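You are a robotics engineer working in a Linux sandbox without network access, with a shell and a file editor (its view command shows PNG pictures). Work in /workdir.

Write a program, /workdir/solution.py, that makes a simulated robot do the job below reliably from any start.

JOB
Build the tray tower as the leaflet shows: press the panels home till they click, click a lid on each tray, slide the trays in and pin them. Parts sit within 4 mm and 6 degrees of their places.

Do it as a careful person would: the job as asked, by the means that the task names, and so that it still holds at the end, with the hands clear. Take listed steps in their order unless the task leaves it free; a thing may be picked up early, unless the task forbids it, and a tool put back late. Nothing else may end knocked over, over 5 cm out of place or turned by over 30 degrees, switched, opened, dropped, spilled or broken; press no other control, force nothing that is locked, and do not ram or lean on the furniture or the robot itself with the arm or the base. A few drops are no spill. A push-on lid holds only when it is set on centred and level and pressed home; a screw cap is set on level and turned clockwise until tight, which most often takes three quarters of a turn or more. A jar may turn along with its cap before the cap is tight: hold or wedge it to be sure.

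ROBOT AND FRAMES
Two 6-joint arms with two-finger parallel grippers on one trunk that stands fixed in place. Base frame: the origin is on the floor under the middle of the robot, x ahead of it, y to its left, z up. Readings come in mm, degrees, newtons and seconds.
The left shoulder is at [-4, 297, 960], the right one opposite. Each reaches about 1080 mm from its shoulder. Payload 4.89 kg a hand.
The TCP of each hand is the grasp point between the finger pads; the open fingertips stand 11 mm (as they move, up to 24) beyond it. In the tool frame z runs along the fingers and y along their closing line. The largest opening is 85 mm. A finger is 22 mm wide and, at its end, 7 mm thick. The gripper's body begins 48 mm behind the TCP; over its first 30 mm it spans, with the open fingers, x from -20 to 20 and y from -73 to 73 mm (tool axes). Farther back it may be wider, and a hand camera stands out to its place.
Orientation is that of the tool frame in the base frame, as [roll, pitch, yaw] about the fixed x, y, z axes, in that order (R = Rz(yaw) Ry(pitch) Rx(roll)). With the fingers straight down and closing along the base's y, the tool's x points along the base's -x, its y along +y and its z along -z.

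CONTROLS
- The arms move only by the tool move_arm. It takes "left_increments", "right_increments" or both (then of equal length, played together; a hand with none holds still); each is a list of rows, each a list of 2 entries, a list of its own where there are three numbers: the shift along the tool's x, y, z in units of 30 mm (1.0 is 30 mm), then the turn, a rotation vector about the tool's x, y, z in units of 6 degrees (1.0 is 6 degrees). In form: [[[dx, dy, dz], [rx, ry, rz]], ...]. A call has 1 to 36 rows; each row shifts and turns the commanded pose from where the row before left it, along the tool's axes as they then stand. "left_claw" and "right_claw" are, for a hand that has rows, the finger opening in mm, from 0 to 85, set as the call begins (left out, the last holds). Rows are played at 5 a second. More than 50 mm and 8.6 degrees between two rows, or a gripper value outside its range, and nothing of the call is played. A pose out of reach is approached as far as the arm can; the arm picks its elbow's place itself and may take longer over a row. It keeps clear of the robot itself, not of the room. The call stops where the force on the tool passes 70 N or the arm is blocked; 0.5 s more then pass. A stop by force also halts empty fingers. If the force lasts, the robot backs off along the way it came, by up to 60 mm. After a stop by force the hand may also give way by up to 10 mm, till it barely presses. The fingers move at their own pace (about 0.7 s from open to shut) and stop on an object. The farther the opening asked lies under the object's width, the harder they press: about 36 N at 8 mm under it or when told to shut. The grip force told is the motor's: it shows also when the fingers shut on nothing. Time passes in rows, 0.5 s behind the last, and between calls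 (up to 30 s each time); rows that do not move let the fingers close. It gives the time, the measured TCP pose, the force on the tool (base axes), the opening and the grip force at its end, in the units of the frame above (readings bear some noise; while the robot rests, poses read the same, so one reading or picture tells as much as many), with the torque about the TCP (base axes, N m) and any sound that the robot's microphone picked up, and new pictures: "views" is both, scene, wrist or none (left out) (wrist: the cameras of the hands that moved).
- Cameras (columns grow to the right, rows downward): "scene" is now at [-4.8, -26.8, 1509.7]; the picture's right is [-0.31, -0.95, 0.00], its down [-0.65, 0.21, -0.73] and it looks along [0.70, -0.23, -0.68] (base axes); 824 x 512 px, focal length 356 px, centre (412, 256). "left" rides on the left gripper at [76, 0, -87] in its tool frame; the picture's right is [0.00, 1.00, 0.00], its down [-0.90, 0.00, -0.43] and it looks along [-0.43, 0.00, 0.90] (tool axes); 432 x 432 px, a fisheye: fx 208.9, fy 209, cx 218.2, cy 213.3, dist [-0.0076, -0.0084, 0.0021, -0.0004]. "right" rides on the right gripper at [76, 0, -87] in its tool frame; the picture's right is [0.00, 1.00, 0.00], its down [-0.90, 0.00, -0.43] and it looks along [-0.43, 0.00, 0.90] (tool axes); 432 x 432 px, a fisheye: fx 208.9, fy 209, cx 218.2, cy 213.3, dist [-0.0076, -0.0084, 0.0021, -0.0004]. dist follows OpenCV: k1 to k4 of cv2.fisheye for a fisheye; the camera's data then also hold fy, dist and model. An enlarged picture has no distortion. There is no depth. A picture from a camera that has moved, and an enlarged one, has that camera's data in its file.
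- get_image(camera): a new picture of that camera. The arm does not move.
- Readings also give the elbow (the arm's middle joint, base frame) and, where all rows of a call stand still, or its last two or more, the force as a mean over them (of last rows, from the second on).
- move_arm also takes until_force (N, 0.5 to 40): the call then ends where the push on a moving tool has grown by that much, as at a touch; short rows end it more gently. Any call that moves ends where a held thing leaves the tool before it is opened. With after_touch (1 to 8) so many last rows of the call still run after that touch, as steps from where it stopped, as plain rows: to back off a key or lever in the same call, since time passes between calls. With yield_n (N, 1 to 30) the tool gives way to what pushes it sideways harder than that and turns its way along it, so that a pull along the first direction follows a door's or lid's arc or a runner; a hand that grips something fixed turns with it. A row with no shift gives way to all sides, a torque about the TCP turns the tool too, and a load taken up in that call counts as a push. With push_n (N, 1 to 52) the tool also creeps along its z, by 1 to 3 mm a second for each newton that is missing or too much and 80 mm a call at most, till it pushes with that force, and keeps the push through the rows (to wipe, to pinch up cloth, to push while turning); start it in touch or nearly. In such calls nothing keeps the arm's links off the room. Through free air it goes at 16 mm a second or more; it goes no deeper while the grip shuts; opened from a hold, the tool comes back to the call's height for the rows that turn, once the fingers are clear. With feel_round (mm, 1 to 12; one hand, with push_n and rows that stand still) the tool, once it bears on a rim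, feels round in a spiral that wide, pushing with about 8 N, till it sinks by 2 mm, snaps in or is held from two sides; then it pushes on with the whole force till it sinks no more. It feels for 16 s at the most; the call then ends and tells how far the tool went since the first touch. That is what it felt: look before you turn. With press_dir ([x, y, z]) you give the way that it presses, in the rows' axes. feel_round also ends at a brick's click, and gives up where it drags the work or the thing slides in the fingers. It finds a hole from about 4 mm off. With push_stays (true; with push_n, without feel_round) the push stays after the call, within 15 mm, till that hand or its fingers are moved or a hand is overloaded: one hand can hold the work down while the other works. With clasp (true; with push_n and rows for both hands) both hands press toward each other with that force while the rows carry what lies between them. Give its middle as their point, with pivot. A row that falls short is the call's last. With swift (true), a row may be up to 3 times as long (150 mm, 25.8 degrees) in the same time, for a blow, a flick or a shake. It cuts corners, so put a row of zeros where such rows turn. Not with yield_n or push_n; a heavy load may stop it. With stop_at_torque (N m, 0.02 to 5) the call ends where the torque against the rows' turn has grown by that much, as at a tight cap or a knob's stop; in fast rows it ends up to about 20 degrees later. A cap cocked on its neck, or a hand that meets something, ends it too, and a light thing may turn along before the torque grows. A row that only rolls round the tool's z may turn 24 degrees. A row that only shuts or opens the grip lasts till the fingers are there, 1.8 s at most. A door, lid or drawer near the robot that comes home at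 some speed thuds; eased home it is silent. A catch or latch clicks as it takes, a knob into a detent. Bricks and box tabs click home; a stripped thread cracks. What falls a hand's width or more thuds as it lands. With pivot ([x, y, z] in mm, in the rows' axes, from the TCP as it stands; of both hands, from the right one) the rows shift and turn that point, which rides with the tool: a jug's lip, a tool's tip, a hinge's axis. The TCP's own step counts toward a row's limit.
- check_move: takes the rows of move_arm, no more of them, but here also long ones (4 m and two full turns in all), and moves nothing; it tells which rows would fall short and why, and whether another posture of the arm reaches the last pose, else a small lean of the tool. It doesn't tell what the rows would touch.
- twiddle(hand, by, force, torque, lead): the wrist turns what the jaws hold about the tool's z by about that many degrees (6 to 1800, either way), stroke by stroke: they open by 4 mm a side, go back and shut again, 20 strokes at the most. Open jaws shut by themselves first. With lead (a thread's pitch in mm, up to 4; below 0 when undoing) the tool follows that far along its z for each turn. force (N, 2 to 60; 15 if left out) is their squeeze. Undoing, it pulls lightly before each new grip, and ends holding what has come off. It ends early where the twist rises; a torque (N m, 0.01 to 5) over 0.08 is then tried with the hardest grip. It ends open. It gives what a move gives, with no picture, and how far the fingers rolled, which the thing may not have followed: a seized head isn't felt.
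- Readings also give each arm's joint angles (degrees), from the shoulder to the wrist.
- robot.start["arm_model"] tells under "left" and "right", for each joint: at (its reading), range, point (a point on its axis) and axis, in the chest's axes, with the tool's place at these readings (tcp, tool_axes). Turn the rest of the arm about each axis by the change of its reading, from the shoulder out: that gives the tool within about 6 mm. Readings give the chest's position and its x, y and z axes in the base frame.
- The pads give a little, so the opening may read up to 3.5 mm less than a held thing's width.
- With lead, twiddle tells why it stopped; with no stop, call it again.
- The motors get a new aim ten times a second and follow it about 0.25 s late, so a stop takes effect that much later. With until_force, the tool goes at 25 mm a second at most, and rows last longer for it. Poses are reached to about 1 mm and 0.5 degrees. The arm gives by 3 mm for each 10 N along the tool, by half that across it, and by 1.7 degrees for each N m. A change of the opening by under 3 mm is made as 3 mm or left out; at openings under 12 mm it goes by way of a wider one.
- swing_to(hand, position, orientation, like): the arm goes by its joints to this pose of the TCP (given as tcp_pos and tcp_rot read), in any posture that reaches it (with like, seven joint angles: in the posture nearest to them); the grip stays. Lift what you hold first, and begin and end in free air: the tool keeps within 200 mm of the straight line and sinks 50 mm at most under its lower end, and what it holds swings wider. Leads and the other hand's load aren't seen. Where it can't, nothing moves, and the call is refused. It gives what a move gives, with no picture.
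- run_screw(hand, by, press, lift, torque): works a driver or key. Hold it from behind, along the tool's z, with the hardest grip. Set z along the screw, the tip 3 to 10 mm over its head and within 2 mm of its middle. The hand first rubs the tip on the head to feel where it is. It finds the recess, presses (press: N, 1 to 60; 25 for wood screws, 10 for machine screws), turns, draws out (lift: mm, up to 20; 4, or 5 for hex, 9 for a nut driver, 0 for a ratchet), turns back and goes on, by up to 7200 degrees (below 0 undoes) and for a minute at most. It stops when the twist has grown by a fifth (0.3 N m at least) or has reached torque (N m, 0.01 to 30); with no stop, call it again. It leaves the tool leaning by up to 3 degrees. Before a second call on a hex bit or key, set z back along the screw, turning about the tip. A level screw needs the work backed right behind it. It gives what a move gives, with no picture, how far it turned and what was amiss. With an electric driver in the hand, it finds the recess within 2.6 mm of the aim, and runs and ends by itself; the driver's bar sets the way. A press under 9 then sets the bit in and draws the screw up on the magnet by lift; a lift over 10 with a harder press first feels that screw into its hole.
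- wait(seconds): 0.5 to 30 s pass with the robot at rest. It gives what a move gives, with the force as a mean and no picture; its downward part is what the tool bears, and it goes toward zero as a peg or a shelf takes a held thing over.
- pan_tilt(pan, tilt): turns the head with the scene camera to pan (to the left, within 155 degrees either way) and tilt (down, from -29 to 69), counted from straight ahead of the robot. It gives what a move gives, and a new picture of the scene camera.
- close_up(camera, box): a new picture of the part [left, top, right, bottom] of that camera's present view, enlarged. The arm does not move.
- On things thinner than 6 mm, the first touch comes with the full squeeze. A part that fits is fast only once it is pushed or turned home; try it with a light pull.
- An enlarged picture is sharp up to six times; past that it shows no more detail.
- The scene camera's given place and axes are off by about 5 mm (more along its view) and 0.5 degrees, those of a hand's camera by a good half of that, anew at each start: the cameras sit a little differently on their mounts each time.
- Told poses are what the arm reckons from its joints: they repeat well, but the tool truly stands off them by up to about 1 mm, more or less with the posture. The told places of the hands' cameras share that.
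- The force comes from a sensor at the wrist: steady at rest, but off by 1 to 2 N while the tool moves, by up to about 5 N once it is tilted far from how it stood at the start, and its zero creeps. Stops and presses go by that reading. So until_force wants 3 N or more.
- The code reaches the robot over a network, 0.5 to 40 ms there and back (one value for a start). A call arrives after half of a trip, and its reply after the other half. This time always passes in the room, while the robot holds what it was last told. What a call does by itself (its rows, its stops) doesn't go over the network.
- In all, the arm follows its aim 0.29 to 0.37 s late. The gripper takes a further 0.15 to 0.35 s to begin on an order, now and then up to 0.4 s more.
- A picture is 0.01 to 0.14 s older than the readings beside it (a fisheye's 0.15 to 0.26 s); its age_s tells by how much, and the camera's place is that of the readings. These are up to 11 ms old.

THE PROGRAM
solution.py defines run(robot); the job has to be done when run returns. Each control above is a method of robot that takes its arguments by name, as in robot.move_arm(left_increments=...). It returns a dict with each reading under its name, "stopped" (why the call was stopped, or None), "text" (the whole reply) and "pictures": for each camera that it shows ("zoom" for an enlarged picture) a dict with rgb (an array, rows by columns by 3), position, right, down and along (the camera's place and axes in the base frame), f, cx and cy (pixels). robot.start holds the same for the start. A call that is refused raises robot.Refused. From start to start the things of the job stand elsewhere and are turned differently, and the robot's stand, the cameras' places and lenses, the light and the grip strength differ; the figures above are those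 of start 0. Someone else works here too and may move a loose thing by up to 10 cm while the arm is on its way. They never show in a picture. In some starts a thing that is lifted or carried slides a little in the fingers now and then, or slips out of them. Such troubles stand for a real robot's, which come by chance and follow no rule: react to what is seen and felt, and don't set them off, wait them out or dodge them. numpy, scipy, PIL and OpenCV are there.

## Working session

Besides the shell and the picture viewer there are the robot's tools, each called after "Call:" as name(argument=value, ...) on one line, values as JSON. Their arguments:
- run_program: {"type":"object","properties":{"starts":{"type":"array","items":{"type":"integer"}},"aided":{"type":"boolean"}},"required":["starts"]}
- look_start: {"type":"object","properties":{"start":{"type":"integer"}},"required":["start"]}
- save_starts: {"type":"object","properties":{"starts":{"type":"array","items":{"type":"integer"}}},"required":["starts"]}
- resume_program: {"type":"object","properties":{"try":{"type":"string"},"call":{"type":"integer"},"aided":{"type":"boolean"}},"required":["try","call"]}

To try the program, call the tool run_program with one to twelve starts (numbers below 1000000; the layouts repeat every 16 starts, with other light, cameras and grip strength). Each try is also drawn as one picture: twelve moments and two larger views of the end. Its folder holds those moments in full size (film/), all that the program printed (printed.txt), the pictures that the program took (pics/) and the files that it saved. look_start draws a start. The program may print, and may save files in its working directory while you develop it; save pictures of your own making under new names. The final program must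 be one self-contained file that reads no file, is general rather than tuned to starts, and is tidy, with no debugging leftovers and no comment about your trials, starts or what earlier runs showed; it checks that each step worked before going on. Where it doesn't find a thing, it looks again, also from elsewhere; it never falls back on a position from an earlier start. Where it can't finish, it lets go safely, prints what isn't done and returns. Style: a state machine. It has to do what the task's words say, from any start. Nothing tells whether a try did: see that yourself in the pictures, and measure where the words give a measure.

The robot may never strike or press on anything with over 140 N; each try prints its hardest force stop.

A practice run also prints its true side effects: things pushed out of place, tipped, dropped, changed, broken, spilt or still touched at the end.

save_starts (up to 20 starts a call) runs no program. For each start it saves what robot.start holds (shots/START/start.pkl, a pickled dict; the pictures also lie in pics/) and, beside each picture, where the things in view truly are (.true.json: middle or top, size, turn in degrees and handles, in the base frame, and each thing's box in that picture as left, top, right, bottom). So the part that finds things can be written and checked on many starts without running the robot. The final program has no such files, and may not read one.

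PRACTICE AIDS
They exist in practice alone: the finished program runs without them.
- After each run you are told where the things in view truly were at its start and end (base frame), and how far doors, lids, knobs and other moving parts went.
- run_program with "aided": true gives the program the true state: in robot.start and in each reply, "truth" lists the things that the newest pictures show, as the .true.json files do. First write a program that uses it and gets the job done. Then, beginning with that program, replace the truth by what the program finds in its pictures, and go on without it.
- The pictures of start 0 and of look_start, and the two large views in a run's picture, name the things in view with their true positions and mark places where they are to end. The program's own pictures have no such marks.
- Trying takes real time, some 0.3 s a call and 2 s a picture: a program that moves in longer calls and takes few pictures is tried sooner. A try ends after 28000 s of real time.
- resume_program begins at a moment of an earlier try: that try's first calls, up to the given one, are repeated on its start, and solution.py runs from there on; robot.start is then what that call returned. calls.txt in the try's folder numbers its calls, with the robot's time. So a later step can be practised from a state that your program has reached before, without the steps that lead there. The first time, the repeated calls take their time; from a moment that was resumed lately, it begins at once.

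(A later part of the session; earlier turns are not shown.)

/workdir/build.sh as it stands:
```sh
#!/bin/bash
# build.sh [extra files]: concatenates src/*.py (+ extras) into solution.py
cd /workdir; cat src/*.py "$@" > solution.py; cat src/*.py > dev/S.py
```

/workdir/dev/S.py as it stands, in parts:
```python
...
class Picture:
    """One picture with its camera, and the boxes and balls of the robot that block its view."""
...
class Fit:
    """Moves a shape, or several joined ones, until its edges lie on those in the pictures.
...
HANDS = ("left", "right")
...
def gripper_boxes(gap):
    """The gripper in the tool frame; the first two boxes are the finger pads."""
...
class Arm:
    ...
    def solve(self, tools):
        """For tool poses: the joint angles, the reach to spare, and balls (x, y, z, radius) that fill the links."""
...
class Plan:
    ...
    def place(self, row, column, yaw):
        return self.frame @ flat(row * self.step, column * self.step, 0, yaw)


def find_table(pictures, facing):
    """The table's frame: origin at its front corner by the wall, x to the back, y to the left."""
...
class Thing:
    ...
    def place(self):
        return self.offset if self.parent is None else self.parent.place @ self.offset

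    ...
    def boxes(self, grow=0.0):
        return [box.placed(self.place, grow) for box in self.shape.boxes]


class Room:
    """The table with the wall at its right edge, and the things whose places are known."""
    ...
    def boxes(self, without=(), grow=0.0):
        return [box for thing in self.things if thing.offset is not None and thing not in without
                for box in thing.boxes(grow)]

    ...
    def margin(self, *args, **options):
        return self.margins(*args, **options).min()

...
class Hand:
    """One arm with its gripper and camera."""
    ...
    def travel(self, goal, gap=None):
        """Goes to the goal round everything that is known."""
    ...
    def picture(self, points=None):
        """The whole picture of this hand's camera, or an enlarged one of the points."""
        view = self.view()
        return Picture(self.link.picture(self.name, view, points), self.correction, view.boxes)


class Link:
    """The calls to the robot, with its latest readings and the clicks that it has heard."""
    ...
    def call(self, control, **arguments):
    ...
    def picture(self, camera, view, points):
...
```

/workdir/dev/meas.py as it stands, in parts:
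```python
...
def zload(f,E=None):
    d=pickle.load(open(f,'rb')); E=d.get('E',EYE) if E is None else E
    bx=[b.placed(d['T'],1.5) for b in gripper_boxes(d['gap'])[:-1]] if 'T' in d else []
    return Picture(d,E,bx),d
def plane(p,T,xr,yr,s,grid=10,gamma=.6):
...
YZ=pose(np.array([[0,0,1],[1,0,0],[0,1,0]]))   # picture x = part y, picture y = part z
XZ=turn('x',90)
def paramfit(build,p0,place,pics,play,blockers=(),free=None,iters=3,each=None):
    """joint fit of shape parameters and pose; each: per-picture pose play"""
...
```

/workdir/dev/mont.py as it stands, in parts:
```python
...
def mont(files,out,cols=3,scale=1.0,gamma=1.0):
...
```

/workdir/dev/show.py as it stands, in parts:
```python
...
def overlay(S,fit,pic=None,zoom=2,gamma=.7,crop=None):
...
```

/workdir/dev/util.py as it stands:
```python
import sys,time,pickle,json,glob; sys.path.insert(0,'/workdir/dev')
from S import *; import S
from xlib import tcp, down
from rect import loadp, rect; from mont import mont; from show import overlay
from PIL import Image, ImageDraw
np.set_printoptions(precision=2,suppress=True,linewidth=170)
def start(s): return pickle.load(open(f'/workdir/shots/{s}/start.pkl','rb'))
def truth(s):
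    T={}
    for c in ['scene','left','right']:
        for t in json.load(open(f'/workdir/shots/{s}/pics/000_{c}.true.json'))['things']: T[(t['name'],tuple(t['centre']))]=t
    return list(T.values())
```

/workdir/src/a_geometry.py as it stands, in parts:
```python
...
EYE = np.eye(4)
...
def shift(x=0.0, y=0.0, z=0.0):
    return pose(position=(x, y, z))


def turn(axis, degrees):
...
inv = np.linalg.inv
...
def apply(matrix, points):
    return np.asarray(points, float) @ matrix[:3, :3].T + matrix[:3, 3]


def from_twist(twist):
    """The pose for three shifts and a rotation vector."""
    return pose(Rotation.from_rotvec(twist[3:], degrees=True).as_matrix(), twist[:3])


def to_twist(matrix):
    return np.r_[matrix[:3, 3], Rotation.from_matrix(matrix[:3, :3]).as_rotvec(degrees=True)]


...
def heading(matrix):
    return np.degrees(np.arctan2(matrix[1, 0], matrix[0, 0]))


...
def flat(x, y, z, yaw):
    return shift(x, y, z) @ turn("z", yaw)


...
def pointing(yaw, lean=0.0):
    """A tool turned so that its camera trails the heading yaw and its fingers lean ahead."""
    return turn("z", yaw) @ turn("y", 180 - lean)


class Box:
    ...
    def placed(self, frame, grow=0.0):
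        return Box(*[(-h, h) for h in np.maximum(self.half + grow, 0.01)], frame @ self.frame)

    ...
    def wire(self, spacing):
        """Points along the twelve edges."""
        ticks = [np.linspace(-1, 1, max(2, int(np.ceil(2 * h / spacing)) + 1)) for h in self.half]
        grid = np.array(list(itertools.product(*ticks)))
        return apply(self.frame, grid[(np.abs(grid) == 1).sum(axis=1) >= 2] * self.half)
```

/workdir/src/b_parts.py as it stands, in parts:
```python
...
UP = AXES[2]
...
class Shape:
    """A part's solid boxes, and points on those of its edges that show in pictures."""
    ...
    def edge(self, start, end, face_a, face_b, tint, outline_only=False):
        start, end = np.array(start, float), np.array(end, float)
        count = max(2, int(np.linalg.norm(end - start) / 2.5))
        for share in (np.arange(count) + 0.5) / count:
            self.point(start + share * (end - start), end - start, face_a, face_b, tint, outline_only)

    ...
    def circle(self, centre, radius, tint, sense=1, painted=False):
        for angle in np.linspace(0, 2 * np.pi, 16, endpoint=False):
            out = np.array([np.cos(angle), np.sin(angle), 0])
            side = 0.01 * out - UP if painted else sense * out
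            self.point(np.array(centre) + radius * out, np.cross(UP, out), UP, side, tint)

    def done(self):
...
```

View /workdir/m0.png

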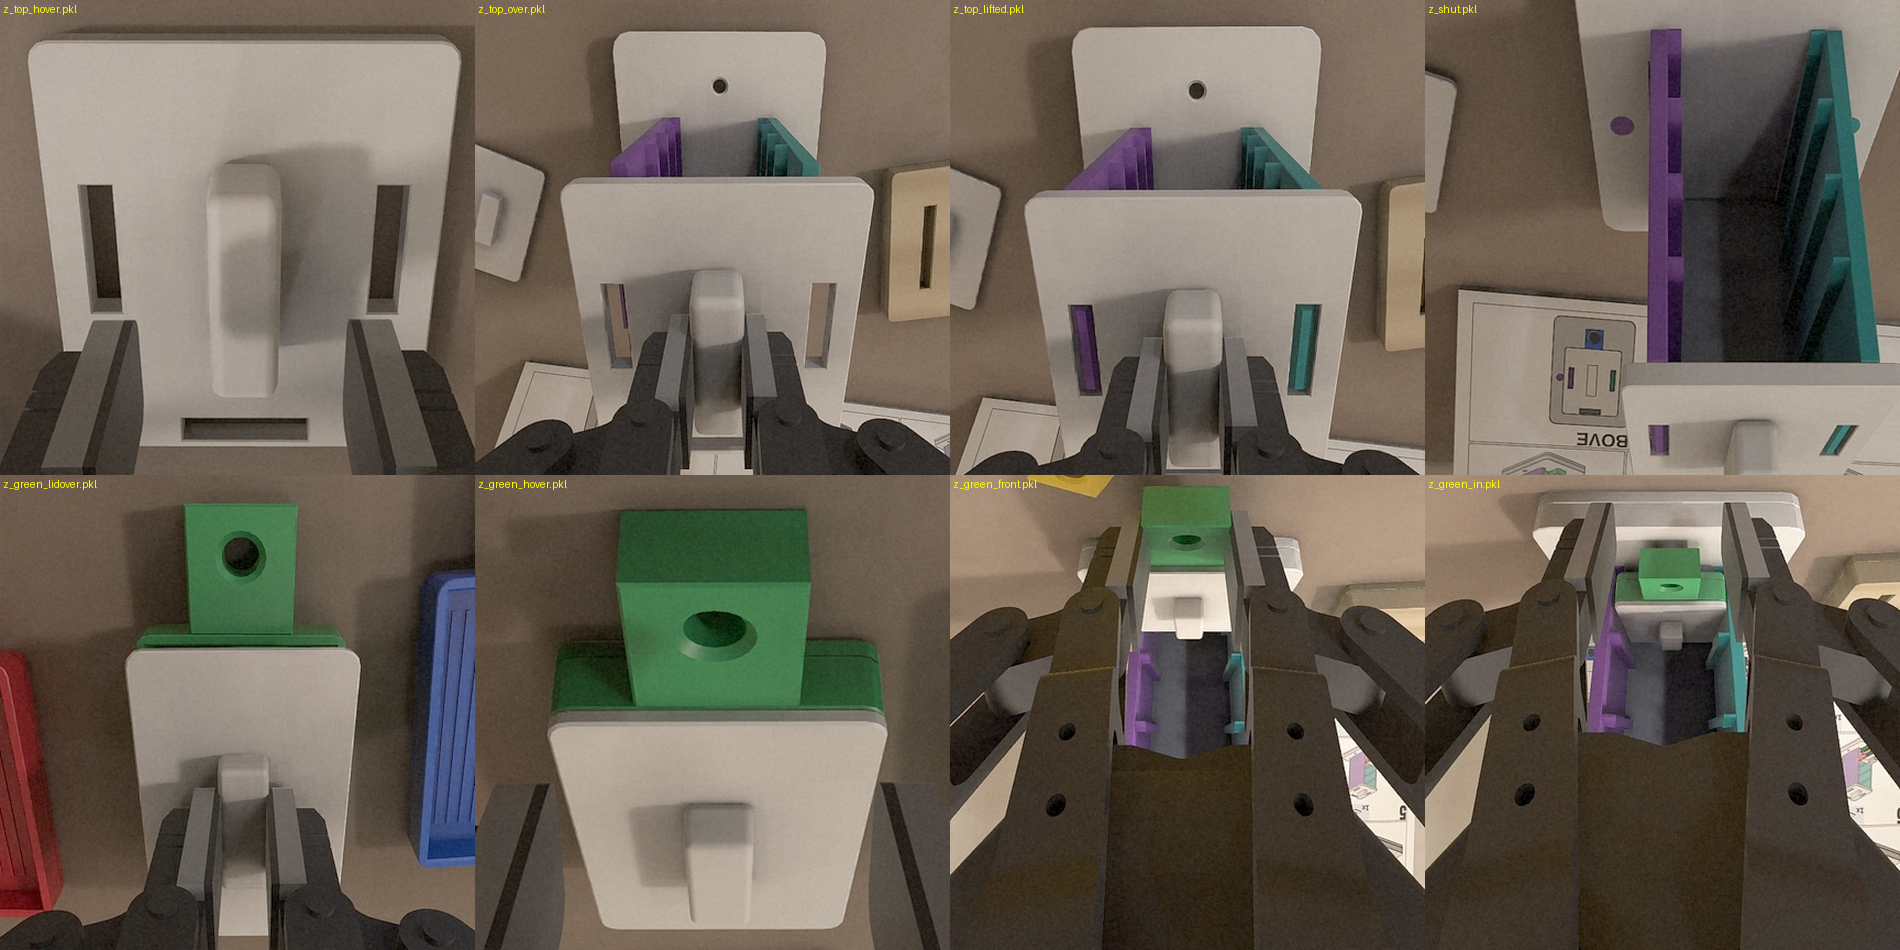

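```bash
cd /workdir && cat > t.py <<'E'
import sys; sys.path.insert(0,'dev')
from meas import *
R='runs/010_start2/z_'
q,d=zload(R+'green_hover.pkl'); T=d['things']['green']
def tray(z0,z1,hh,zb,ly):
    s=Shape(); s.block((-27,27),(-44,44),(zb,14),'green',radius=4,outline_only=True); s.block((-13,13),(-74,-44),(zb,hh),'green'); s.block((-27,27),(-44+ly,44+ly),(z0,z1),'white',radius=4)
    s.edge((-22,-44+ly,z0),(22,-44+ly,z0),-UP,(0,-1,0),'white')
    s.boxes.append(Box((-6,6),(-18,18),(z1,25)))
    s.circle((0,-62.5,12.5),4.5,'green',sense=-1); return s.done()
p,pl=paramfit(tray,dict(z0=14,z1=16.5,hh=14,zb=0,ly=0),T,[q],(5,5,2,.1,.1,3),free=['z0','z1','zb'])
ims=[overlay(S,Fit(tray(**p),pl[0],[q],(.01,)*6,search=False),zoom=1.7), plane(q,pl[0]@shift(y=-44)@XZ,(-35,35),(-5,30),10,5)]
E0=from_twist(np.array([1.3,.2,.3,0,0,.1]))
q,d=zload('runs/004_start2/z_pin0.pkl'); print(d.keys())
B=flat(576,125,740,-109)
def block(h,hx): 
    s=Shape(); s.block((-hx,hx),(-hx,hx),(0,h),'wood',radius=5); return s.done()
f=Fit(block(45,30),B,[q],(6,6,.1,.1,.1,4)); print(to_twist(inv(B)@f.place),f.quality)
v=q.eye-f.place[:3,3]; a=np.degrees(np.arctan2(v[1],v[0]))
ims.append(plane(q,shift(*f.place[:3,3])@turn('z',a)@YZ,(-30,30),(30,160),6,5)); ims.append(overlay(S,f,zoom=1.7))
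mont(ims,'m0.png',4)
E
python3 t.py
```

```text
{'z0': '14.05±0.08', 'z1': '16.05±0.08', 'zb': '-0.56±0.13'} good 0.86 rms 0.14
    [-0.27 -0.33  1.16  0.23  0.11  0.21]Traceback (most recent call last):
  File "/workdir/t.py", line 13, in <module>
    q,d=zload('runs/004_start2/z_pin0.pkl'); print(d.keys())
        ~~~~~^^^^^^^^^^^^^^^^^^^^^^^^^^^^^^
  File "/workdir/dev/meas.py", line 4, in zload
    bx=[b.placed(d['T'],1.5) for b in gripper_boxes(d['gap'])[:-1]] if 'T' in d else []
                                                    ~^^^^^^^
KeyError: 'gap'
```

View /workdir/m0.png

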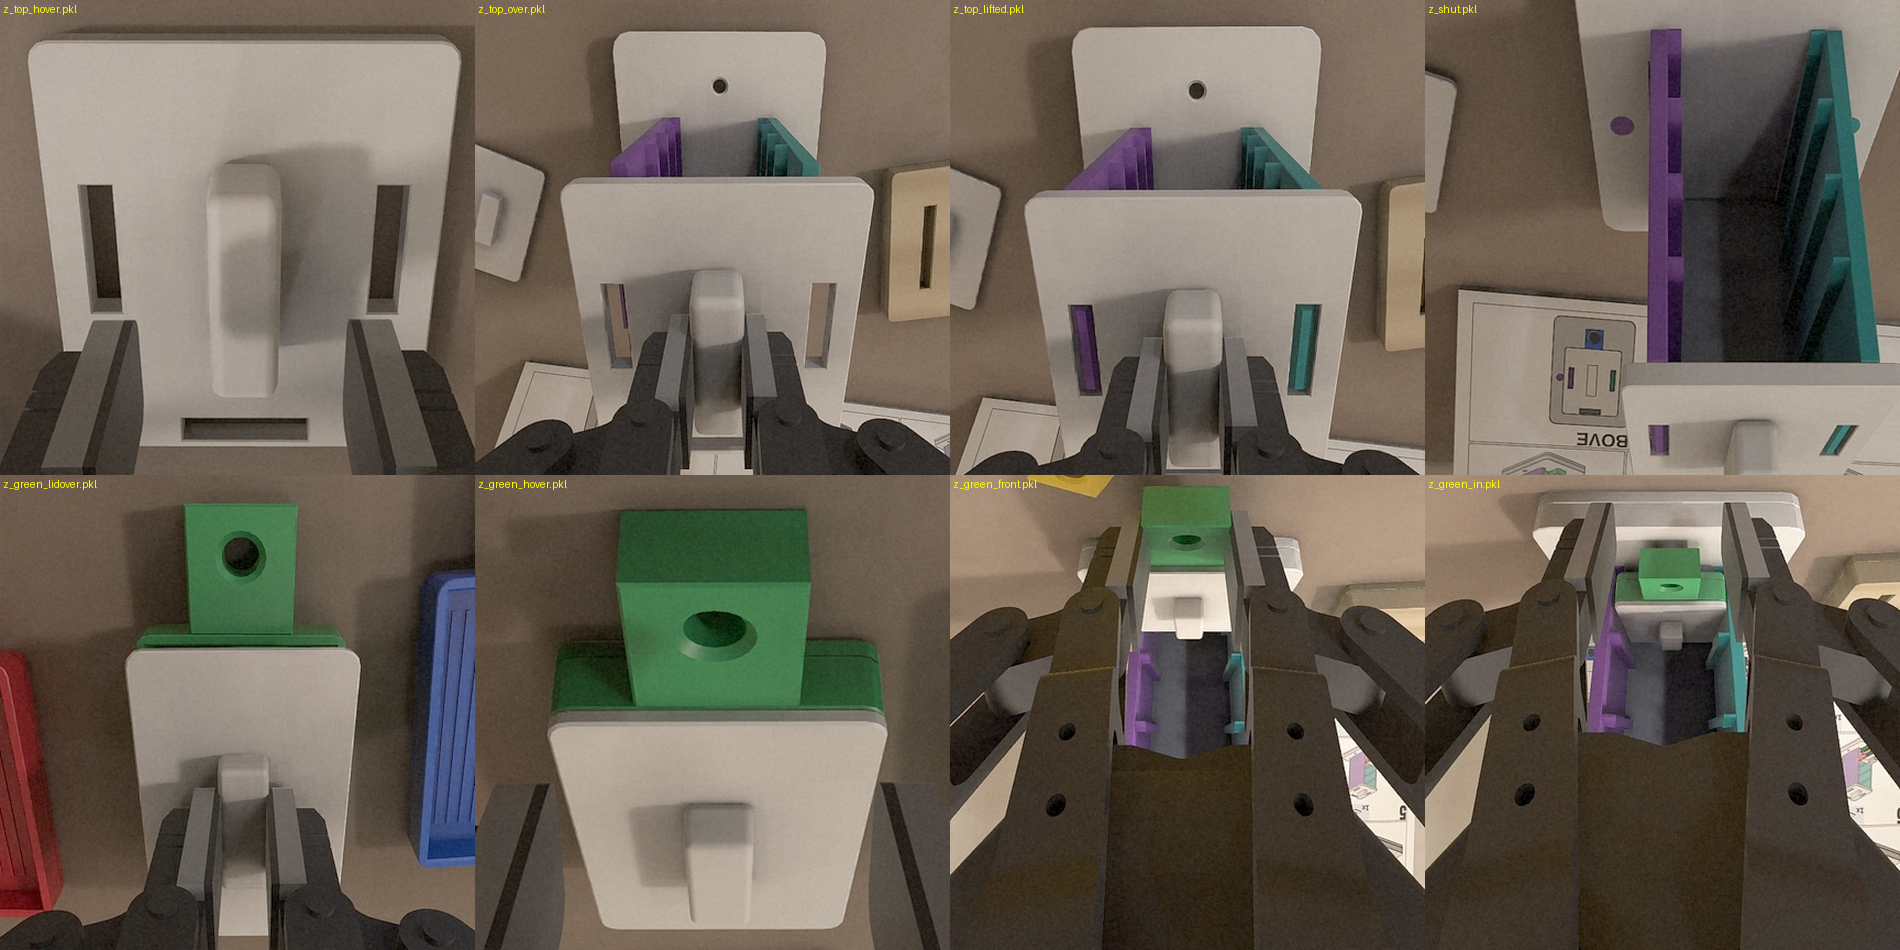

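```bash
cd /workdir && sed -i "s/if 'T' in d else \[\]/if 'gap' in d else []/" dev/meas.py && python3 t.py
```

```text
{'z0': '14.05±0.08', 'z1': '16.05±0.08', 'zb': '-0.56±0.13'} good 0.86 rms 0.14
    [-0.27 -0.33  1.16  0.23  0.11  0.21]
dict_keys(['position', 'right', 'down', 'along', 'f', 'cx', 'cy', 'age_s', 'rgb', 'T', 'box', 'truth'])
[ 0.07  1.86 -0.02  0.01 -0.01  0.16] 0.8421052631578947
```

View /workdir/m0.png

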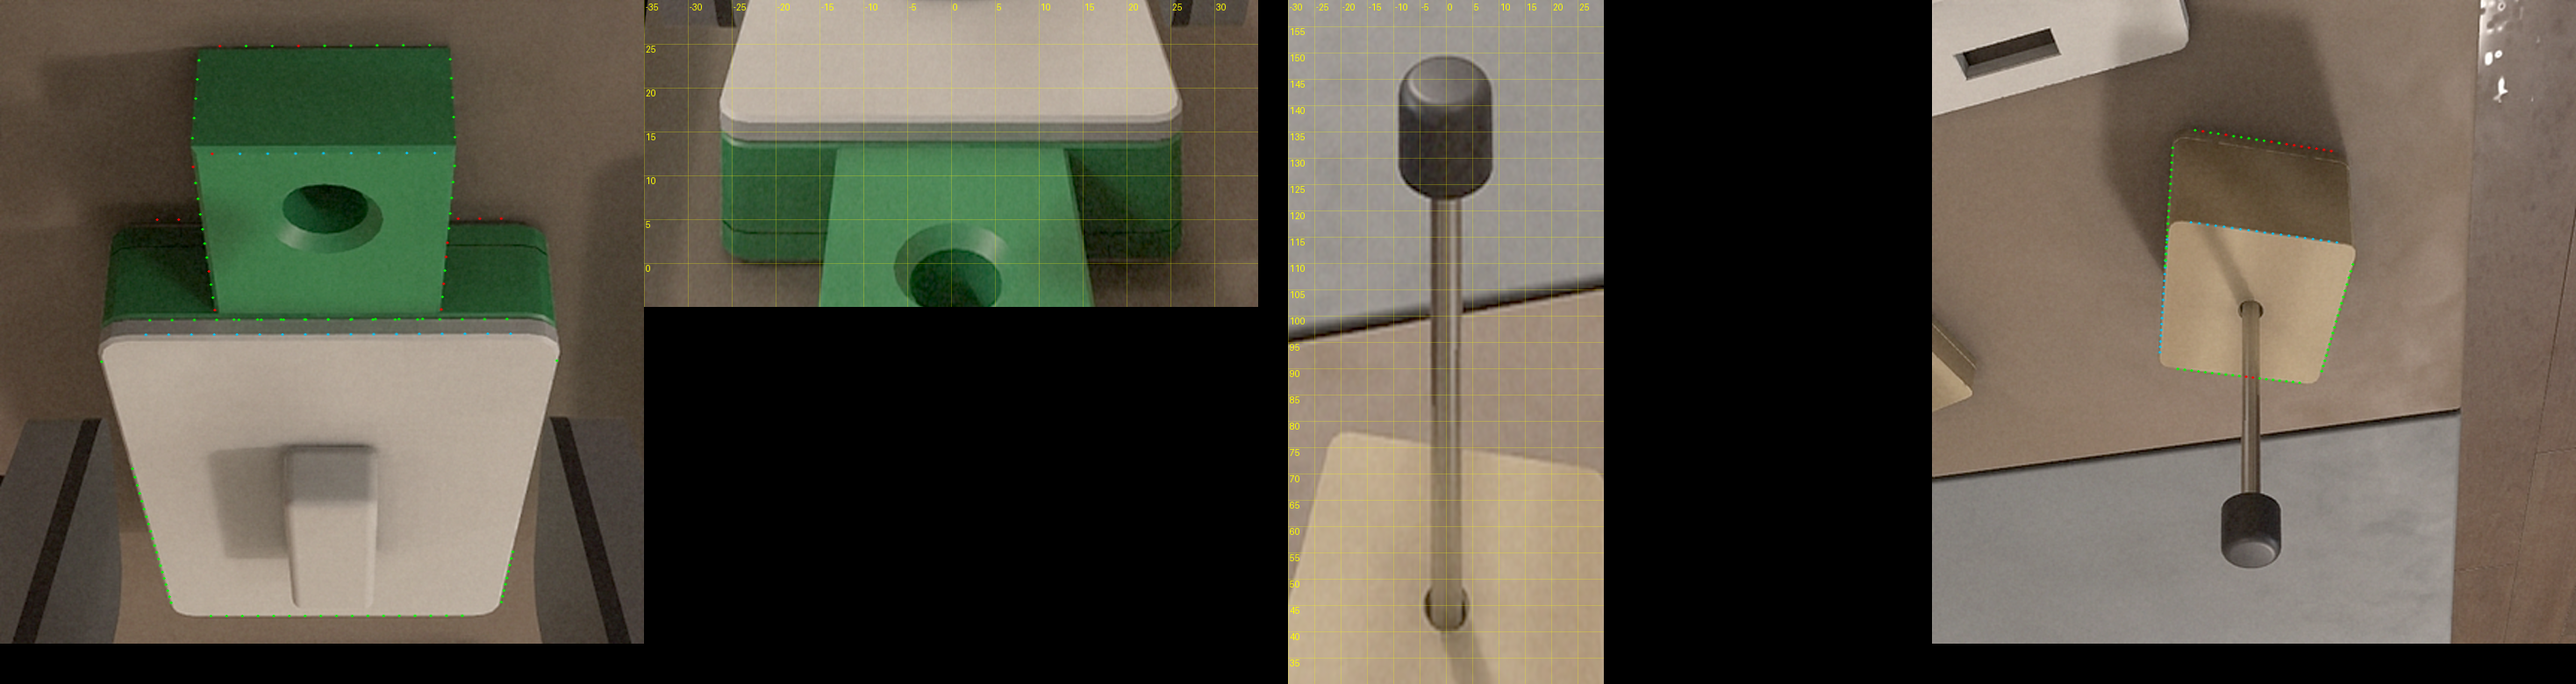

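```bash
cd /workdir
cat > dev/c1.py <<'E'
import pickle
def run(robot):
    link=Link(robot); room=Room()
    L,R=(Hand(h,link,room) for h in HANDS); L.other,R.other=R,L
    def blocked(d):
        return Picture(d,EYE,[b.placed(h.place,4) for h in (L,R) for b in gripper_boxes(h.gap)],np.vstack([h.arm.solve(h.place)[2]+(0,0,0,8) for h in (L,R)]))
    def save(n,d,**k):
        d=dict(d); d.update(k); d['hands']={h.name:(h.place,h.gap) for h in (L,R)}; pickle.dump(d,open(f'z_{n}.pkl','wb'))
    pan=robot.start['head pan, tilt'][0]
    room.table,score=find_table([blocked(robot.start['pictures']['scene'])],pan+15); T=room.table
    print('table',T[:3,3],heading(T),score)
    room.keep_out=[Box((0,790),(0,1600),(-20,190),T),Box((430,790),(250,1600),(0,290),T)]
    for h,out,off,z in ((L,400,25,1150),(R,380,8,1200)):
        foot=h.arm.foot*h.arm.mirror
        P=flat(foot[0],foot[1],z,heading(T)+off)@shift(x=out)
        y=apply(inv(T),P[:3,3])[1]; P=T@shift(y=max(0,230-y))@inv(T)@P
        try: h.travel(shift(*P[:3,3])@pointing(heading(T)))
        except Setback as e: print(h.name,e,P[:3,3],room.margin(h,[shift(*P[:3,3])@pointing(heading(T))],85))
    r=link.call('get_image',camera='scene'); d=r['pictures']['scene']; save('scene',d,table=T,truth=r.get('truth'))
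    T,score=find_table([blocked(d)],pan+15); print('table',T[:3,3],heading(T),score); room.table=T
    save('zoom',link.picture('scene',Picture(d),np.r_[Box((0,600),(0,820),(0,100),T).wire(100),Box((600,700),(300,800),(0,290),T).wire(100)]),table=T,truth=link.reading.get('truth'))
    room.keep_out=[Box((0,790),(0,1600),(-20,190),T),Box((430,790),(250,1600),(0,290),T)]
    try:
        R.travel(T@shift(170,260,300)@pointing(0,-15)); save('over',link.picture('right',None,None),table=T,T=R.place,gap=R.gap,truth=link.reading.get('truth'))
    except Setback as e: print(e)
E
./build.sh dev/c1.py
```

```text
(no output)
```

Call:
run_program(starts=[16,17,18,19,20,21,22,23], aided=true)

```text
start 16: the program ran to its end; ended at 14 s after 6 calls; force stops 0; side effects: none; picture: runs/011_start16/film.png
truly, at the start (base frame, mm): tower base middle [738.0, -205.0, 749.0], turned 90.0 degrees; green drill tray middle [726.0, -480.0, 747.0], turned -80.0 degrees; yellow drill tray middle [698.0, -318.0, 747.0], turned -88.0 degrees; red drill tray middle [711.0, -582.0, 747.0], turned 95.0 degrees; blue drill tray middle [724.0, -393.0, 747.0], turned -88.0 degrees; locking pin middle [689.0, 86.0, 815.0], turned -82.0 degrees; teal tower side middle [848.0, 133.0, 822.0], turned -85.0 degrees; tower back middle [855.0, 51.0, 822.0], turned -85.0 degrees; purple tower side middle [862.0, -31.0, 822.0], turned -85.0 degrees; tower top middle [702.0, -75.0, 754.0], turned 76.0 degrees; tray lid middle [1006.0, -549.0, 747.0], turned -2.0 degrees; tray lid middle [894.0, -189.0, 747.0], turned -97.0 degrees; tray lid middle [918.0, -521.0, 747.0], turned 163.0 degrees; tray lid middle [900.0, -315.0, 747.0], turned -114.0 degrees; pin block middle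 [689.0, 86.0, 762.0], turned -82.0 degrees; panel rack middle [855.0, 51.0, 749.0], turned -85.0 degrees
truly, at the end (base frame, mm): tower base middle [738.0, -205.0, 749.0], turned 90.0 degrees; green drill tray middle [726.0, -480.0, 747.0], turned -80.0 degrees; yellow drill tray middle [698.0, -318.0, 747.0], turned -88.0 degrees; red drill tray middle [711.0, -582.0, 747.0], turned 95.0 degrees; blue drill tray middle [724.0, -393.0, 747.0], turned -88.0 degrees; locking pin middle [689.0, 86.0, 815.0], turned -82.0 degrees; teal tower side middle [848.0, 133.0, 822.0], turned -85.0 degrees; tower back middle [855.0, 51.0, 822.0], turned -85.0 degrees; purple tower side middle [862.0, -31.0, 822.0], turned -85.0 degrees; tower top middle [702.0, -75.0, 754.0], turned 76.0 degrees; tray lid middle [1006.0, -549.0, 747.0], turned -2.0 degrees; tray lid middle [894.0, -189.0, 747.0], turned -97.0 degrees; tray lid middle [918.0, -521.0, 747.0], turned 163.0 degrees; tray lid middle [900.0, -315.0, 747.0], turned -114.0 degrees
table [ 526.6312515  -639.31108733  740.        ] -0.30000000000000077 1.4383925
table [ 521.15216411 -637.33854571  740.        ] -0.8000000000000007 1.6247224

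start 17: the program ran to its end; ended at 8 s after 4 calls; force stops 0; side effects: none; picture: runs/011_start17/film.png
truly, at the start (base frame, mm): tower base middle [639.0, 518.0, 749.0], turned -39.0 degrees; green drill tray middle [752.0, 204.0, 747.0], turned -53.0 degrees; yellow drill tray middle [606.0, 316.0, 747.0], turned 149.0 degrees; red drill tray middle [786.0, 77.0, 747.0], turned -31.0 degrees; blue drill tray middle [698.0, 286.0, 747.0], turned -41.0 degrees; locking pin middle [349.0, 574.0, 815.0], turned -17.0 degrees; teal tower side middle [447.0, 773.0, 822.0], turned -53.0 degrees; tower back middle [496.0, 707.0, 822.0], turned -53.0 degrees; purple tower side middle [546.0, 641.0, 822.0], turned -53.0 degrees; tower top middle [459.0, 407.0, 754.0], turned -49.0 degrees; tray lid middle [894.0, 333.0, 747.0], turned -29.0 degrees; tray lid middle [738.0, 452.0, 747.0], turned -38.0 degrees; tray lid middle [980.0, 287.0, 747.0], turned 138.0 degrees; tray lid middle [807.0, 398.0, 747.0], turned -49.0 degrees; roof knob middle [233.0, 986.0, 770.0], turned -45.0 degrees; pin block middle [349.0, 574.0, 762.0], turned -17.0 degrees
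truly, at the end (base frame, mm): tower base middle [639.0, 518.0, 749.0], turned -39.0 degrees; green drill tray middle [752.0, 204.0, 747.0], turned -53.0 degrees; yellow drill tray middle [606.0, 316.0, 747.0], turned 149.0 degrees; red drill tray middle [786.0, 77.0, 747.0], turned -31.0 degrees; blue drill tray middle [698.0, 286.0, 747.0], turned -41.0 degrees; locking pin middle [349.0, 574.0, 815.0], turned -17.0 degrees; teal tower side middle [447.0, 773.0, 822.0], turned -53.0 degrees; tower back middle [496.0, 707.0, 822.0], turned -53.0 degrees; purple tower side middle [546.0, 641.0, 822.0], turned -53.0 degrees; tower top middle [459.0, 407.0, 754.0], turned -49.0 degrees; tray lid middle [894.0, 333.0, 747.0], turned -29.0 degrees; tray lid middle [738.0, 452.0, 747.0], turned -38.0 degrees; tray lid middle [980.0, 287.0, 747.0], turned 138.0 degrees; tray lid middle [807.0, 398.0, 747.0], turned -49.0 degrees; roof knob middle [233.0, 986.0, 770.0], turned -45.0 degrees; flame tip middle [204.0, 1015.0, 768.0], turned -45.0 degrees
table [760.92387822   7.31057201 740.        ] 44.0 0.9126534
table [771.40293785   6.01034085 740.        ] 45.0 0.9621506
the right hand finds no clear way

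start 18: the program ran to its end; ended at 12 s after 6 calls; force stops 0; side effects: none; picture: runs/011_start18/film.png
truly, at the start (base frame, mm): tower base middle [773.0, -150.0, 749.0], turned -83.0 degrees; green drill tray middle [601.0, -421.0, 747.0], turned -89.0 degrees; yellow drill tray middle [574.0, -188.0, 747.0], turned 65.0 degrees; red drill tray middle [609.0, -510.0, 747.0], turned -91.0 degrees; blue drill tray middle [585.0, -344.0, 747.0], turned -84.0 degrees; locking pin middle [576.0, 125.0, 815.0], turned -109.0 degrees; teal tower side middle [764.0, 157.0, 822.0], turned -76.0 degrees; tower back middle [785.0, 77.0, 822.0], turned -76.0 degrees; purple tower side middle [805.0, -3.0, 822.0], turned -76.0 degrees; tower top middle [633.0, 22.0, 754.0], turned 93.0 degrees; tray lid middle [753.0, -429.0, 747.0], turned 8.0 degrees; tray lid middle [822.0, -302.0, 747.0], turned -106.0 degrees; tray lid middle [885.0, -514.0, 747.0], turned -180.0 degrees; tray lid middle [874.0, -405.0, 747.0], turned 108.0 degrees; pin block middle [576.0, 125.0, 762.0], turned -109.0 degrees; panel rack middle [785.0, 77.0, 749.0], turned -76.0 degrees
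truly, at the end (base frame, mm): tower base middle [773.0, -150.0, 749.0], turned -83.0 degrees; green drill tray middle [601.0, -421.0, 747.0], turned -89.0 degrees; yellow drill tray middle [574.0, -188.0, 747.0], turned 65.0 degrees; red drill tray middle [609.0, -510.0, 747.0], turned -91.0 degrees; blue drill tray middle [585.0, -344.0, 747.0], turned -84.0 degrees; locking pin middle [576.0, 125.0, 815.0], turned -109.0 degrees; teal tower side middle [764.0, 157.0, 822.0], turned -76.0 degrees; tower back middle [785.0, 77.0, 822.0], turned -76.0 degrees; purple tower side middle [805.0, -3.0, 822.0], turned -76.0 degrees; tower top middle [633.0, 22.0, 754.0], turned 93.0 degrees; tray lid middle [753.0, -429.0, 747.0], turned 8.0 degrees; tray lid middle [822.0, -302.0, 747.0], turned -106.0 degrees; tray lid middle [885.0, -514.0, 747.0], turned -180.0 degrees; tray lid middle [874.0, -405.0, 747.0], turned 108.0 degrees
table [ 490.41871181 -577.74293071  740.        ] 0.09999999999999958 1.4004728
table [ 495.41870419 -577.73420407  740.        ] 0.09999999999999958 1.6786137

start 19: the program ran to its end; ended at 13 s after 6 calls; force stops 0; side effects: none; picture: runs/011_start19/film.png
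truly, at the start (base frame, mm): tower base middle [748.0, -346.0, 749.0], turned -84.0 degrees; green drill tray middle [613.0, -580.0, 747.0], turned -86.0 degrees; yellow drill tray middle [583.0, -417.0, 747.0], turned -15.0 degrees; red drill tray middle [701.0, -729.0, 747.0], turned -74.0 degrees; blue drill tray middle [554.0, -700.0, 747.0], turned -9.0 degrees; locking pin middle [689.0, -82.0, 815.0], turned -62.0 degrees; teal tower side middle [808.0, -63.0, 822.0], turned -82.0 degrees; tower back middle [819.0, -145.0, 822.0], turned -82.0 degrees; purple tower side middle [830.0, -227.0, 822.0], turned -82.0 degrees; tower top middle [582.0, -188.0, 754.0], turned 6.0 degrees; tray lid middle [830.0, -553.0, 747.0], turned -69.0 degrees; tray lid middle [832.0, -461.0, 747.0], turned -85.0 degrees; tray lid middle [842.0, -681.0, 747.0], turned -60.0 degrees; tray lid middle [691.0, -470.0, 747.0], turned -79.0 degrees; pin block middle [689.0, -82.0, 762.0], turned -62.0 degrees; panel rack middle [819.0, -145.0, 749.0], turned -82.0 degrees
truly, at the end (base frame, mm): tower base middle [748.0, -346.0, 749.0], turned -84.0 degrees; green drill tray middle [613.0, -580.0, 747.0], turned -86.0 degrees; yellow drill tray middle [583.0, -417.0, 747.0], turned -15.0 degrees; red drill tray middle [701.0, -729.0, 747.0], turned -74.0 degrees; blue drill tray middle [554.0, -700.0, 747.0], turned -9.0 degrees; locking pin middle [689.0, -82.0, 815.0], turned -62.0 degrees; teal tower side middle [808.0, -63.0, 822.0], turned -82.0 degrees; tower back middle [819.0, -145.0, 822.0], turned -82.0 degrees; purple tower side middle [830.0, -227.0, 822.0], turned -82.0 degrees; tower top middle [582.0, -188.0, 754.0], turned 6.0 degrees; tray lid middle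 [830.0, -553.0, 747.0], turned -69.0 degrees; tray lid middle [832.0, -461.0, 747.0], turned -85.0 degrees; tray lid middle [842.0, -681.0, 747.0], turned -60.0 degrees; tray lid middle [691.0, -470.0, 747.0], turned -79.0 degrees; leaflet middle [1023.0, -395.0, 873.0], turned -87.0 degrees
table [ 488.64134533 -776.48432837  740.        ] -0.8999999999999992 1.2845916
table [ 499.38567577 -787.59872859  740.        ] 0.6000000000000038 1.4828305

start 20: the program ran to its end; ended at 13 s after 6 calls; force stops 0; side effects: none; picture: runs/011_start20/film.png
truly, at the start (base frame, mm): tower base middle [748.0, -193.0, 749.0], turned -82.0 degrees; green drill tray middle [667.0, -485.0, 747.0], turned -90.0 degrees; yellow drill tray middle [580.0, -274.0, 747.0], turned 76.0 degrees; red drill tray middle [595.0, -568.0, 747.0], turned 94.0 degrees; blue drill tray middle [616.0, -405.0, 747.0], turned -98.0 degrees; locking pin middle [656.0, 82.0, 815.0], turned -71.0 degrees; teal tower side middle [805.0, 99.0, 822.0], turned -79.0 degrees; tower back middle [820.0, 18.0, 822.0], turned -79.0 degrees; purple tower side middle [835.0, -63.0, 822.0], turned -79.0 degrees; tower top middle [654.0, -47.0, 754.0], turned 111.0 degrees; tray lid middle [864.0, -476.0, 747.0], turned -92.0 degrees; tray lid middle [742.0, -313.0, 747.0], turned -87.0 degrees; tray lid middle [818.0, -567.0, 747.0], turned -124.0 degrees; tray lid middle [889.0, -401.0, 747.0], turned -86.0 degrees; pin block middle [656.0, 82.0, 762.0], turned -71.0 degrees; panel rack middle [820.0, 18.0, 749.0], turned -79.0 degrees
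truly, at the end (base frame, mm): tower base middle [748.0, -193.0, 749.0], turned -82.0 degrees; green drill tray middle [667.0, -485.0, 747.0], turned -90.0 degrees; yellow drill tray middle [580.0, -274.0, 747.0], turned 76.0 degrees; red drill tray middle [595.0, -568.0, 747.0], turned 94.0 degrees; blue drill tray middle [616.0, -405.0, 747.0], turned -98.0 degrees; locking pin middle [656.0, 82.0, 815.0], turned -71.0 degrees; teal tower side middle [805.0, 99.0, 822.0], turned -79.0 degrees; tower back middle [820.0, 18.0, 822.0], turned -79.0 degrees; purple tower side middle [835.0, -63.0, 822.0], turned -79.0 degrees; tower top middle [654.0, -47.0, 754.0], turned 111.0 degrees; tray lid middle [864.0, -476.0, 747.0], turned -92.0 degrees; tray lid middle [742.0, -313.0, 747.0], turned -87.0 degrees; tray lid middle [818.0, -567.0, 747.0], turned -124.0 degrees; tray lid middle [889.0, -401.0, 747.0], turned -86.0 degrees
table [ 492.86442075 -635.11314477  740.        ] -0.10000000000000137 1.1172339
table [ 503.35835185 -644.49045514  740.        ] 0.8999999999999985 1.2570585

start 21: the program ran to its end; ended at 13 s after 6 calls; force stops 0; side effects: none; picture: runs/011_start21/film.png
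truly, at the start (base frame, mm): tower base middle [797.0, -143.0, 749.0], turned -90.0 degrees; green drill tray middle [694.0, -458.0, 747.0], turned -86.0 degrees; yellow drill tray middle [629.0, -237.0, 747.0], turned 83.0 degrees; red drill tray middle [692.0, -564.0, 747.0], turned 82.0 degrees; blue drill tray middle [656.0, -374.0, 747.0], turned -88.0 degrees; locking pin middle [611.0, 64.0, 815.0], turned -106.0 degrees; teal tower side middle [891.0, 141.0, 822.0], turned -97.0 degrees; tower back middle [881.0, 59.0, 822.0], turned -97.0 degrees; purple tower side middle [871.0, -23.0, 822.0], turned -97.0 degrees; tower top middle [638.0, -108.0, 754.0], turned -151.0 degrees; tray lid middle [986.0, -352.0, 747.0], turned 126.0 degrees; tray lid middle [868.0, -245.0, 747.0], turned -89.0 degrees; tray lid middle [871.0, -497.0, 747.0], turned -146.0 degrees; tray lid middle [827.0, -354.0, 747.0], turned -113.0 degrees; pin block middle [611.0, 64.0, 762.0], turned -106.0 degrees; panel rack middle [881.0, 59.0, 749.0], turned -97.0 degrees
truly, at the end (base frame, mm): tower base middle [797.0, -143.0, 749.0], turned -90.0 degrees; green drill tray middle [694.0, -458.0, 747.0], turned -86.0 degrees; yellow drill tray middle [629.0, -237.0, 747.0], turned 83.0 degrees; red drill tray middle [692.0, -564.0, 747.0], turned 82.0 degrees; blue drill tray middle [656.0, -374.0, 747.0], turned -88.0 degrees; locking pin middle [611.0, 64.0, 815.0], turned -106.0 degrees; teal tower side middle [891.0, 141.0, 822.0], turned -97.0 degrees; tower back middle [881.0, 59.0, 822.0], turned -97.0 degrees; purple tower side middle [871.0, -23.0, 822.0], turned -97.0 degrees; tower top middle [638.0, -108.0, 754.0], turned -151.0 degrees; tray lid middle [986.0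, -352.0, 747.0], turned 126.0 degrees; tray lid middle [868.0, -245.0, 747.0], turned -89.0 degrees; tray lid middle [871.0, -497.0, 747.0], turned -146.0 degrees; tray lid middle [827.0, -354.0, 747.0], turned -113.0 degrees
table [ 543.04581209 -576.4991292   740.        ] -1.1999999999999993 1.0588161
table [ 553.0027886  -597.17640032  740.        ] 1.8000000000000014 1.1386206

start 22: the program ran to its end; ended at 14 s after 6 calls; force stops 0; side effects: none; picture: runs/011_start22/film.png
truly, at the start (base frame, mm): tower base middle [823.0, -223.0, 749.0], turned -109.0 degrees; green drill tray middle [729.0, -535.0, 747.0], turned -90.0 degrees; yellow drill tray middle [638.0, -321.0, 747.0], turned 134.0 degrees; red drill tray middle [700.0, -637.0, 747.0], turned -87.0 degrees; blue drill tray middle [678.0, -445.0, 747.0], turned 81.0 degrees; locking pin middle [690.0, 30.0, 815.0], turned -63.0 degrees; teal tower side middle [867.0, 79.0, 822.0], turned -93.0 degrees; tower back middle [864.0, -3.0, 822.0], turned -93.0 degrees; purple tower side middle [860.0, -86.0, 822.0], turned -93.0 degrees; tower top middle [639.0, -96.0, 754.0], turned -108.0 degrees; tray lid middle [898.0, -532.0, 747.0], turned -94.0 degrees; tray lid middle [795.0, -361.0, 747.0], turned 97.0 degrees; tray lid middle [913.0, -624.0, 747.0], turned -105.0 degrees; tray lid middle [815.0, -450.0, 747.0], turned -86.0 degrees; pin block middle [690.0, 30.0, 762.0], turned -63.0 degrees; panel rack middle [864.0, -3.0, 749.0], turned -93.0 degrees
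truly, at the end (base frame, mm): tower base middle [823.0, -223.0, 749.0], turned -109.0 degrees; green drill tray middle [729.0, -535.0, 747.0], turned -90.0 degrees; yellow drill tray middle [638.0, -321.0, 747.0], turned 134.0 degrees; red drill tray middle [700.0, -637.0, 747.0], turned -87.0 degrees; blue drill tray middle [678.0, -445.0, 747.0], turned 81.0 degrees; locking pin middle [690.0, 30.0, 815.0], turned -63.0 degrees; teal tower side middle [867.0, 79.0, 822.0], turned -93.0 degrees; tower back middle [864.0, -3.0, 822.0], turned -93.0 degrees; purple tower side middle [860.0, -86.0, 822.0], turned -93.0 degrees; tower top middle [639.0, -96.0, 754.0], turned -108.0 degrees; tray lid middle [898.0, -532.0, 747.0], turned -94.0 degrees; tray lid middle [795.0, -361.0, 747.0], turned 97.0 degrees; tray lid middle [913.0, -624.0, 747.0], turned -105.0 degrees; tray lid middle [815.0, -450.0, 747.0], turned -86.0 degrees
table [ 547.76688396 -682.68422374  740.        ] -0.5999999999999995 1.2839715
table [ 547.76688396 -682.68422374  740.        ] -0.5999999999999995 1.5470341

start 23: the program ran to its end; ended at 12 s after 6 calls; force stops 0; side effects: none; picture: runs/011_start23/film.png
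truly, at the start (base frame, mm): tower base middle [749.0, -136.0, 749.0], turned -95.0 degrees; green drill tray middle [670.0, -446.0, 747.0], turned -91.0 degrees; yellow drill tray middle [685.0, -264.0, 747.0], turned -70.0 degrees; red drill tray middle [564.0, -534.0, 747.0], turned -92.0 degrees; blue drill tray middle [629.0, -362.0, 747.0], turned 90.0 degrees; locking pin middle [664.0, 158.0, 815.0], turned -103.0 degrees; teal tower side middle [778.0, 165.0, 822.0], turned -86.0 degrees; tower back middle [783.0, 83.0, 822.0], turned -86.0 degrees; purple tower side middle [788.0, 1.0, 822.0], turned -86.0 degrees; tower top middle [595.0, 15.0, 754.0], turned 44.0 degrees; tray lid middle [811.0, -443.0, 747.0], turned -94.0 degrees; tray lid middle [853.0, -265.0, 747.0], turned -179.0 degrees; tray lid middle [953.0, -532.0, 747.0], turned 90.0 degrees; tray lid middle [908.0, -395.0, 747.0], turned -2.0 degrees; pin block middle [664.0, 158.0, 762.0], turned -103.0 degrees; panel rack middle [783.0, 83.0, 749.0], turned -86.0 degrees
truly, at the end (base frame, mm): tower base middle [749.0, -136.0, 749.0], turned -95.0 degrees; green drill tray middle [670.0, -446.0, 747.0], turned -91.0 degrees; yellow drill tray middle [685.0, -264.0, 747.0], turned -70.0 degrees; red drill tray middle [564.0, -534.0, 747.0], turned -92.0 degrees; blue drill tray middle [629.0, -362.0, 747.0], turned 90.0 degrees; locking pin middle [664.0, 158.0, 815.0], turned -103.0 degrees; teal tower side middle [778.0, 165.0, 822.0], turned -86.0 degrees; tower back middle [783.0, 83.0, 822.0], turned -86.0 degrees; purple tower side middle [788.0, 1.0, 822.0], turned -86.0 degrees; tower top middle [595.0, 15.0, 754.0], turned 44.0 degrees; tray lid middle [811.0, -443.0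, 747.0], turned -94.0 degrees; tray lid middle [853.0, -265.0, 747.0], turned -179.0 degrees; tray lid middle [953.0, -532.0, 747.0], turned 90.0 degrees; tray lid middle [908.0, -395.0, 747.0], turned -2.0 degrees
table [ 485.53571079 -581.04937087  740.        ] -0.8000000000000008 1.4255292
table [ 485.53571079 -581.04937087  740.        ] -0.8000000000000008 1.680273
```

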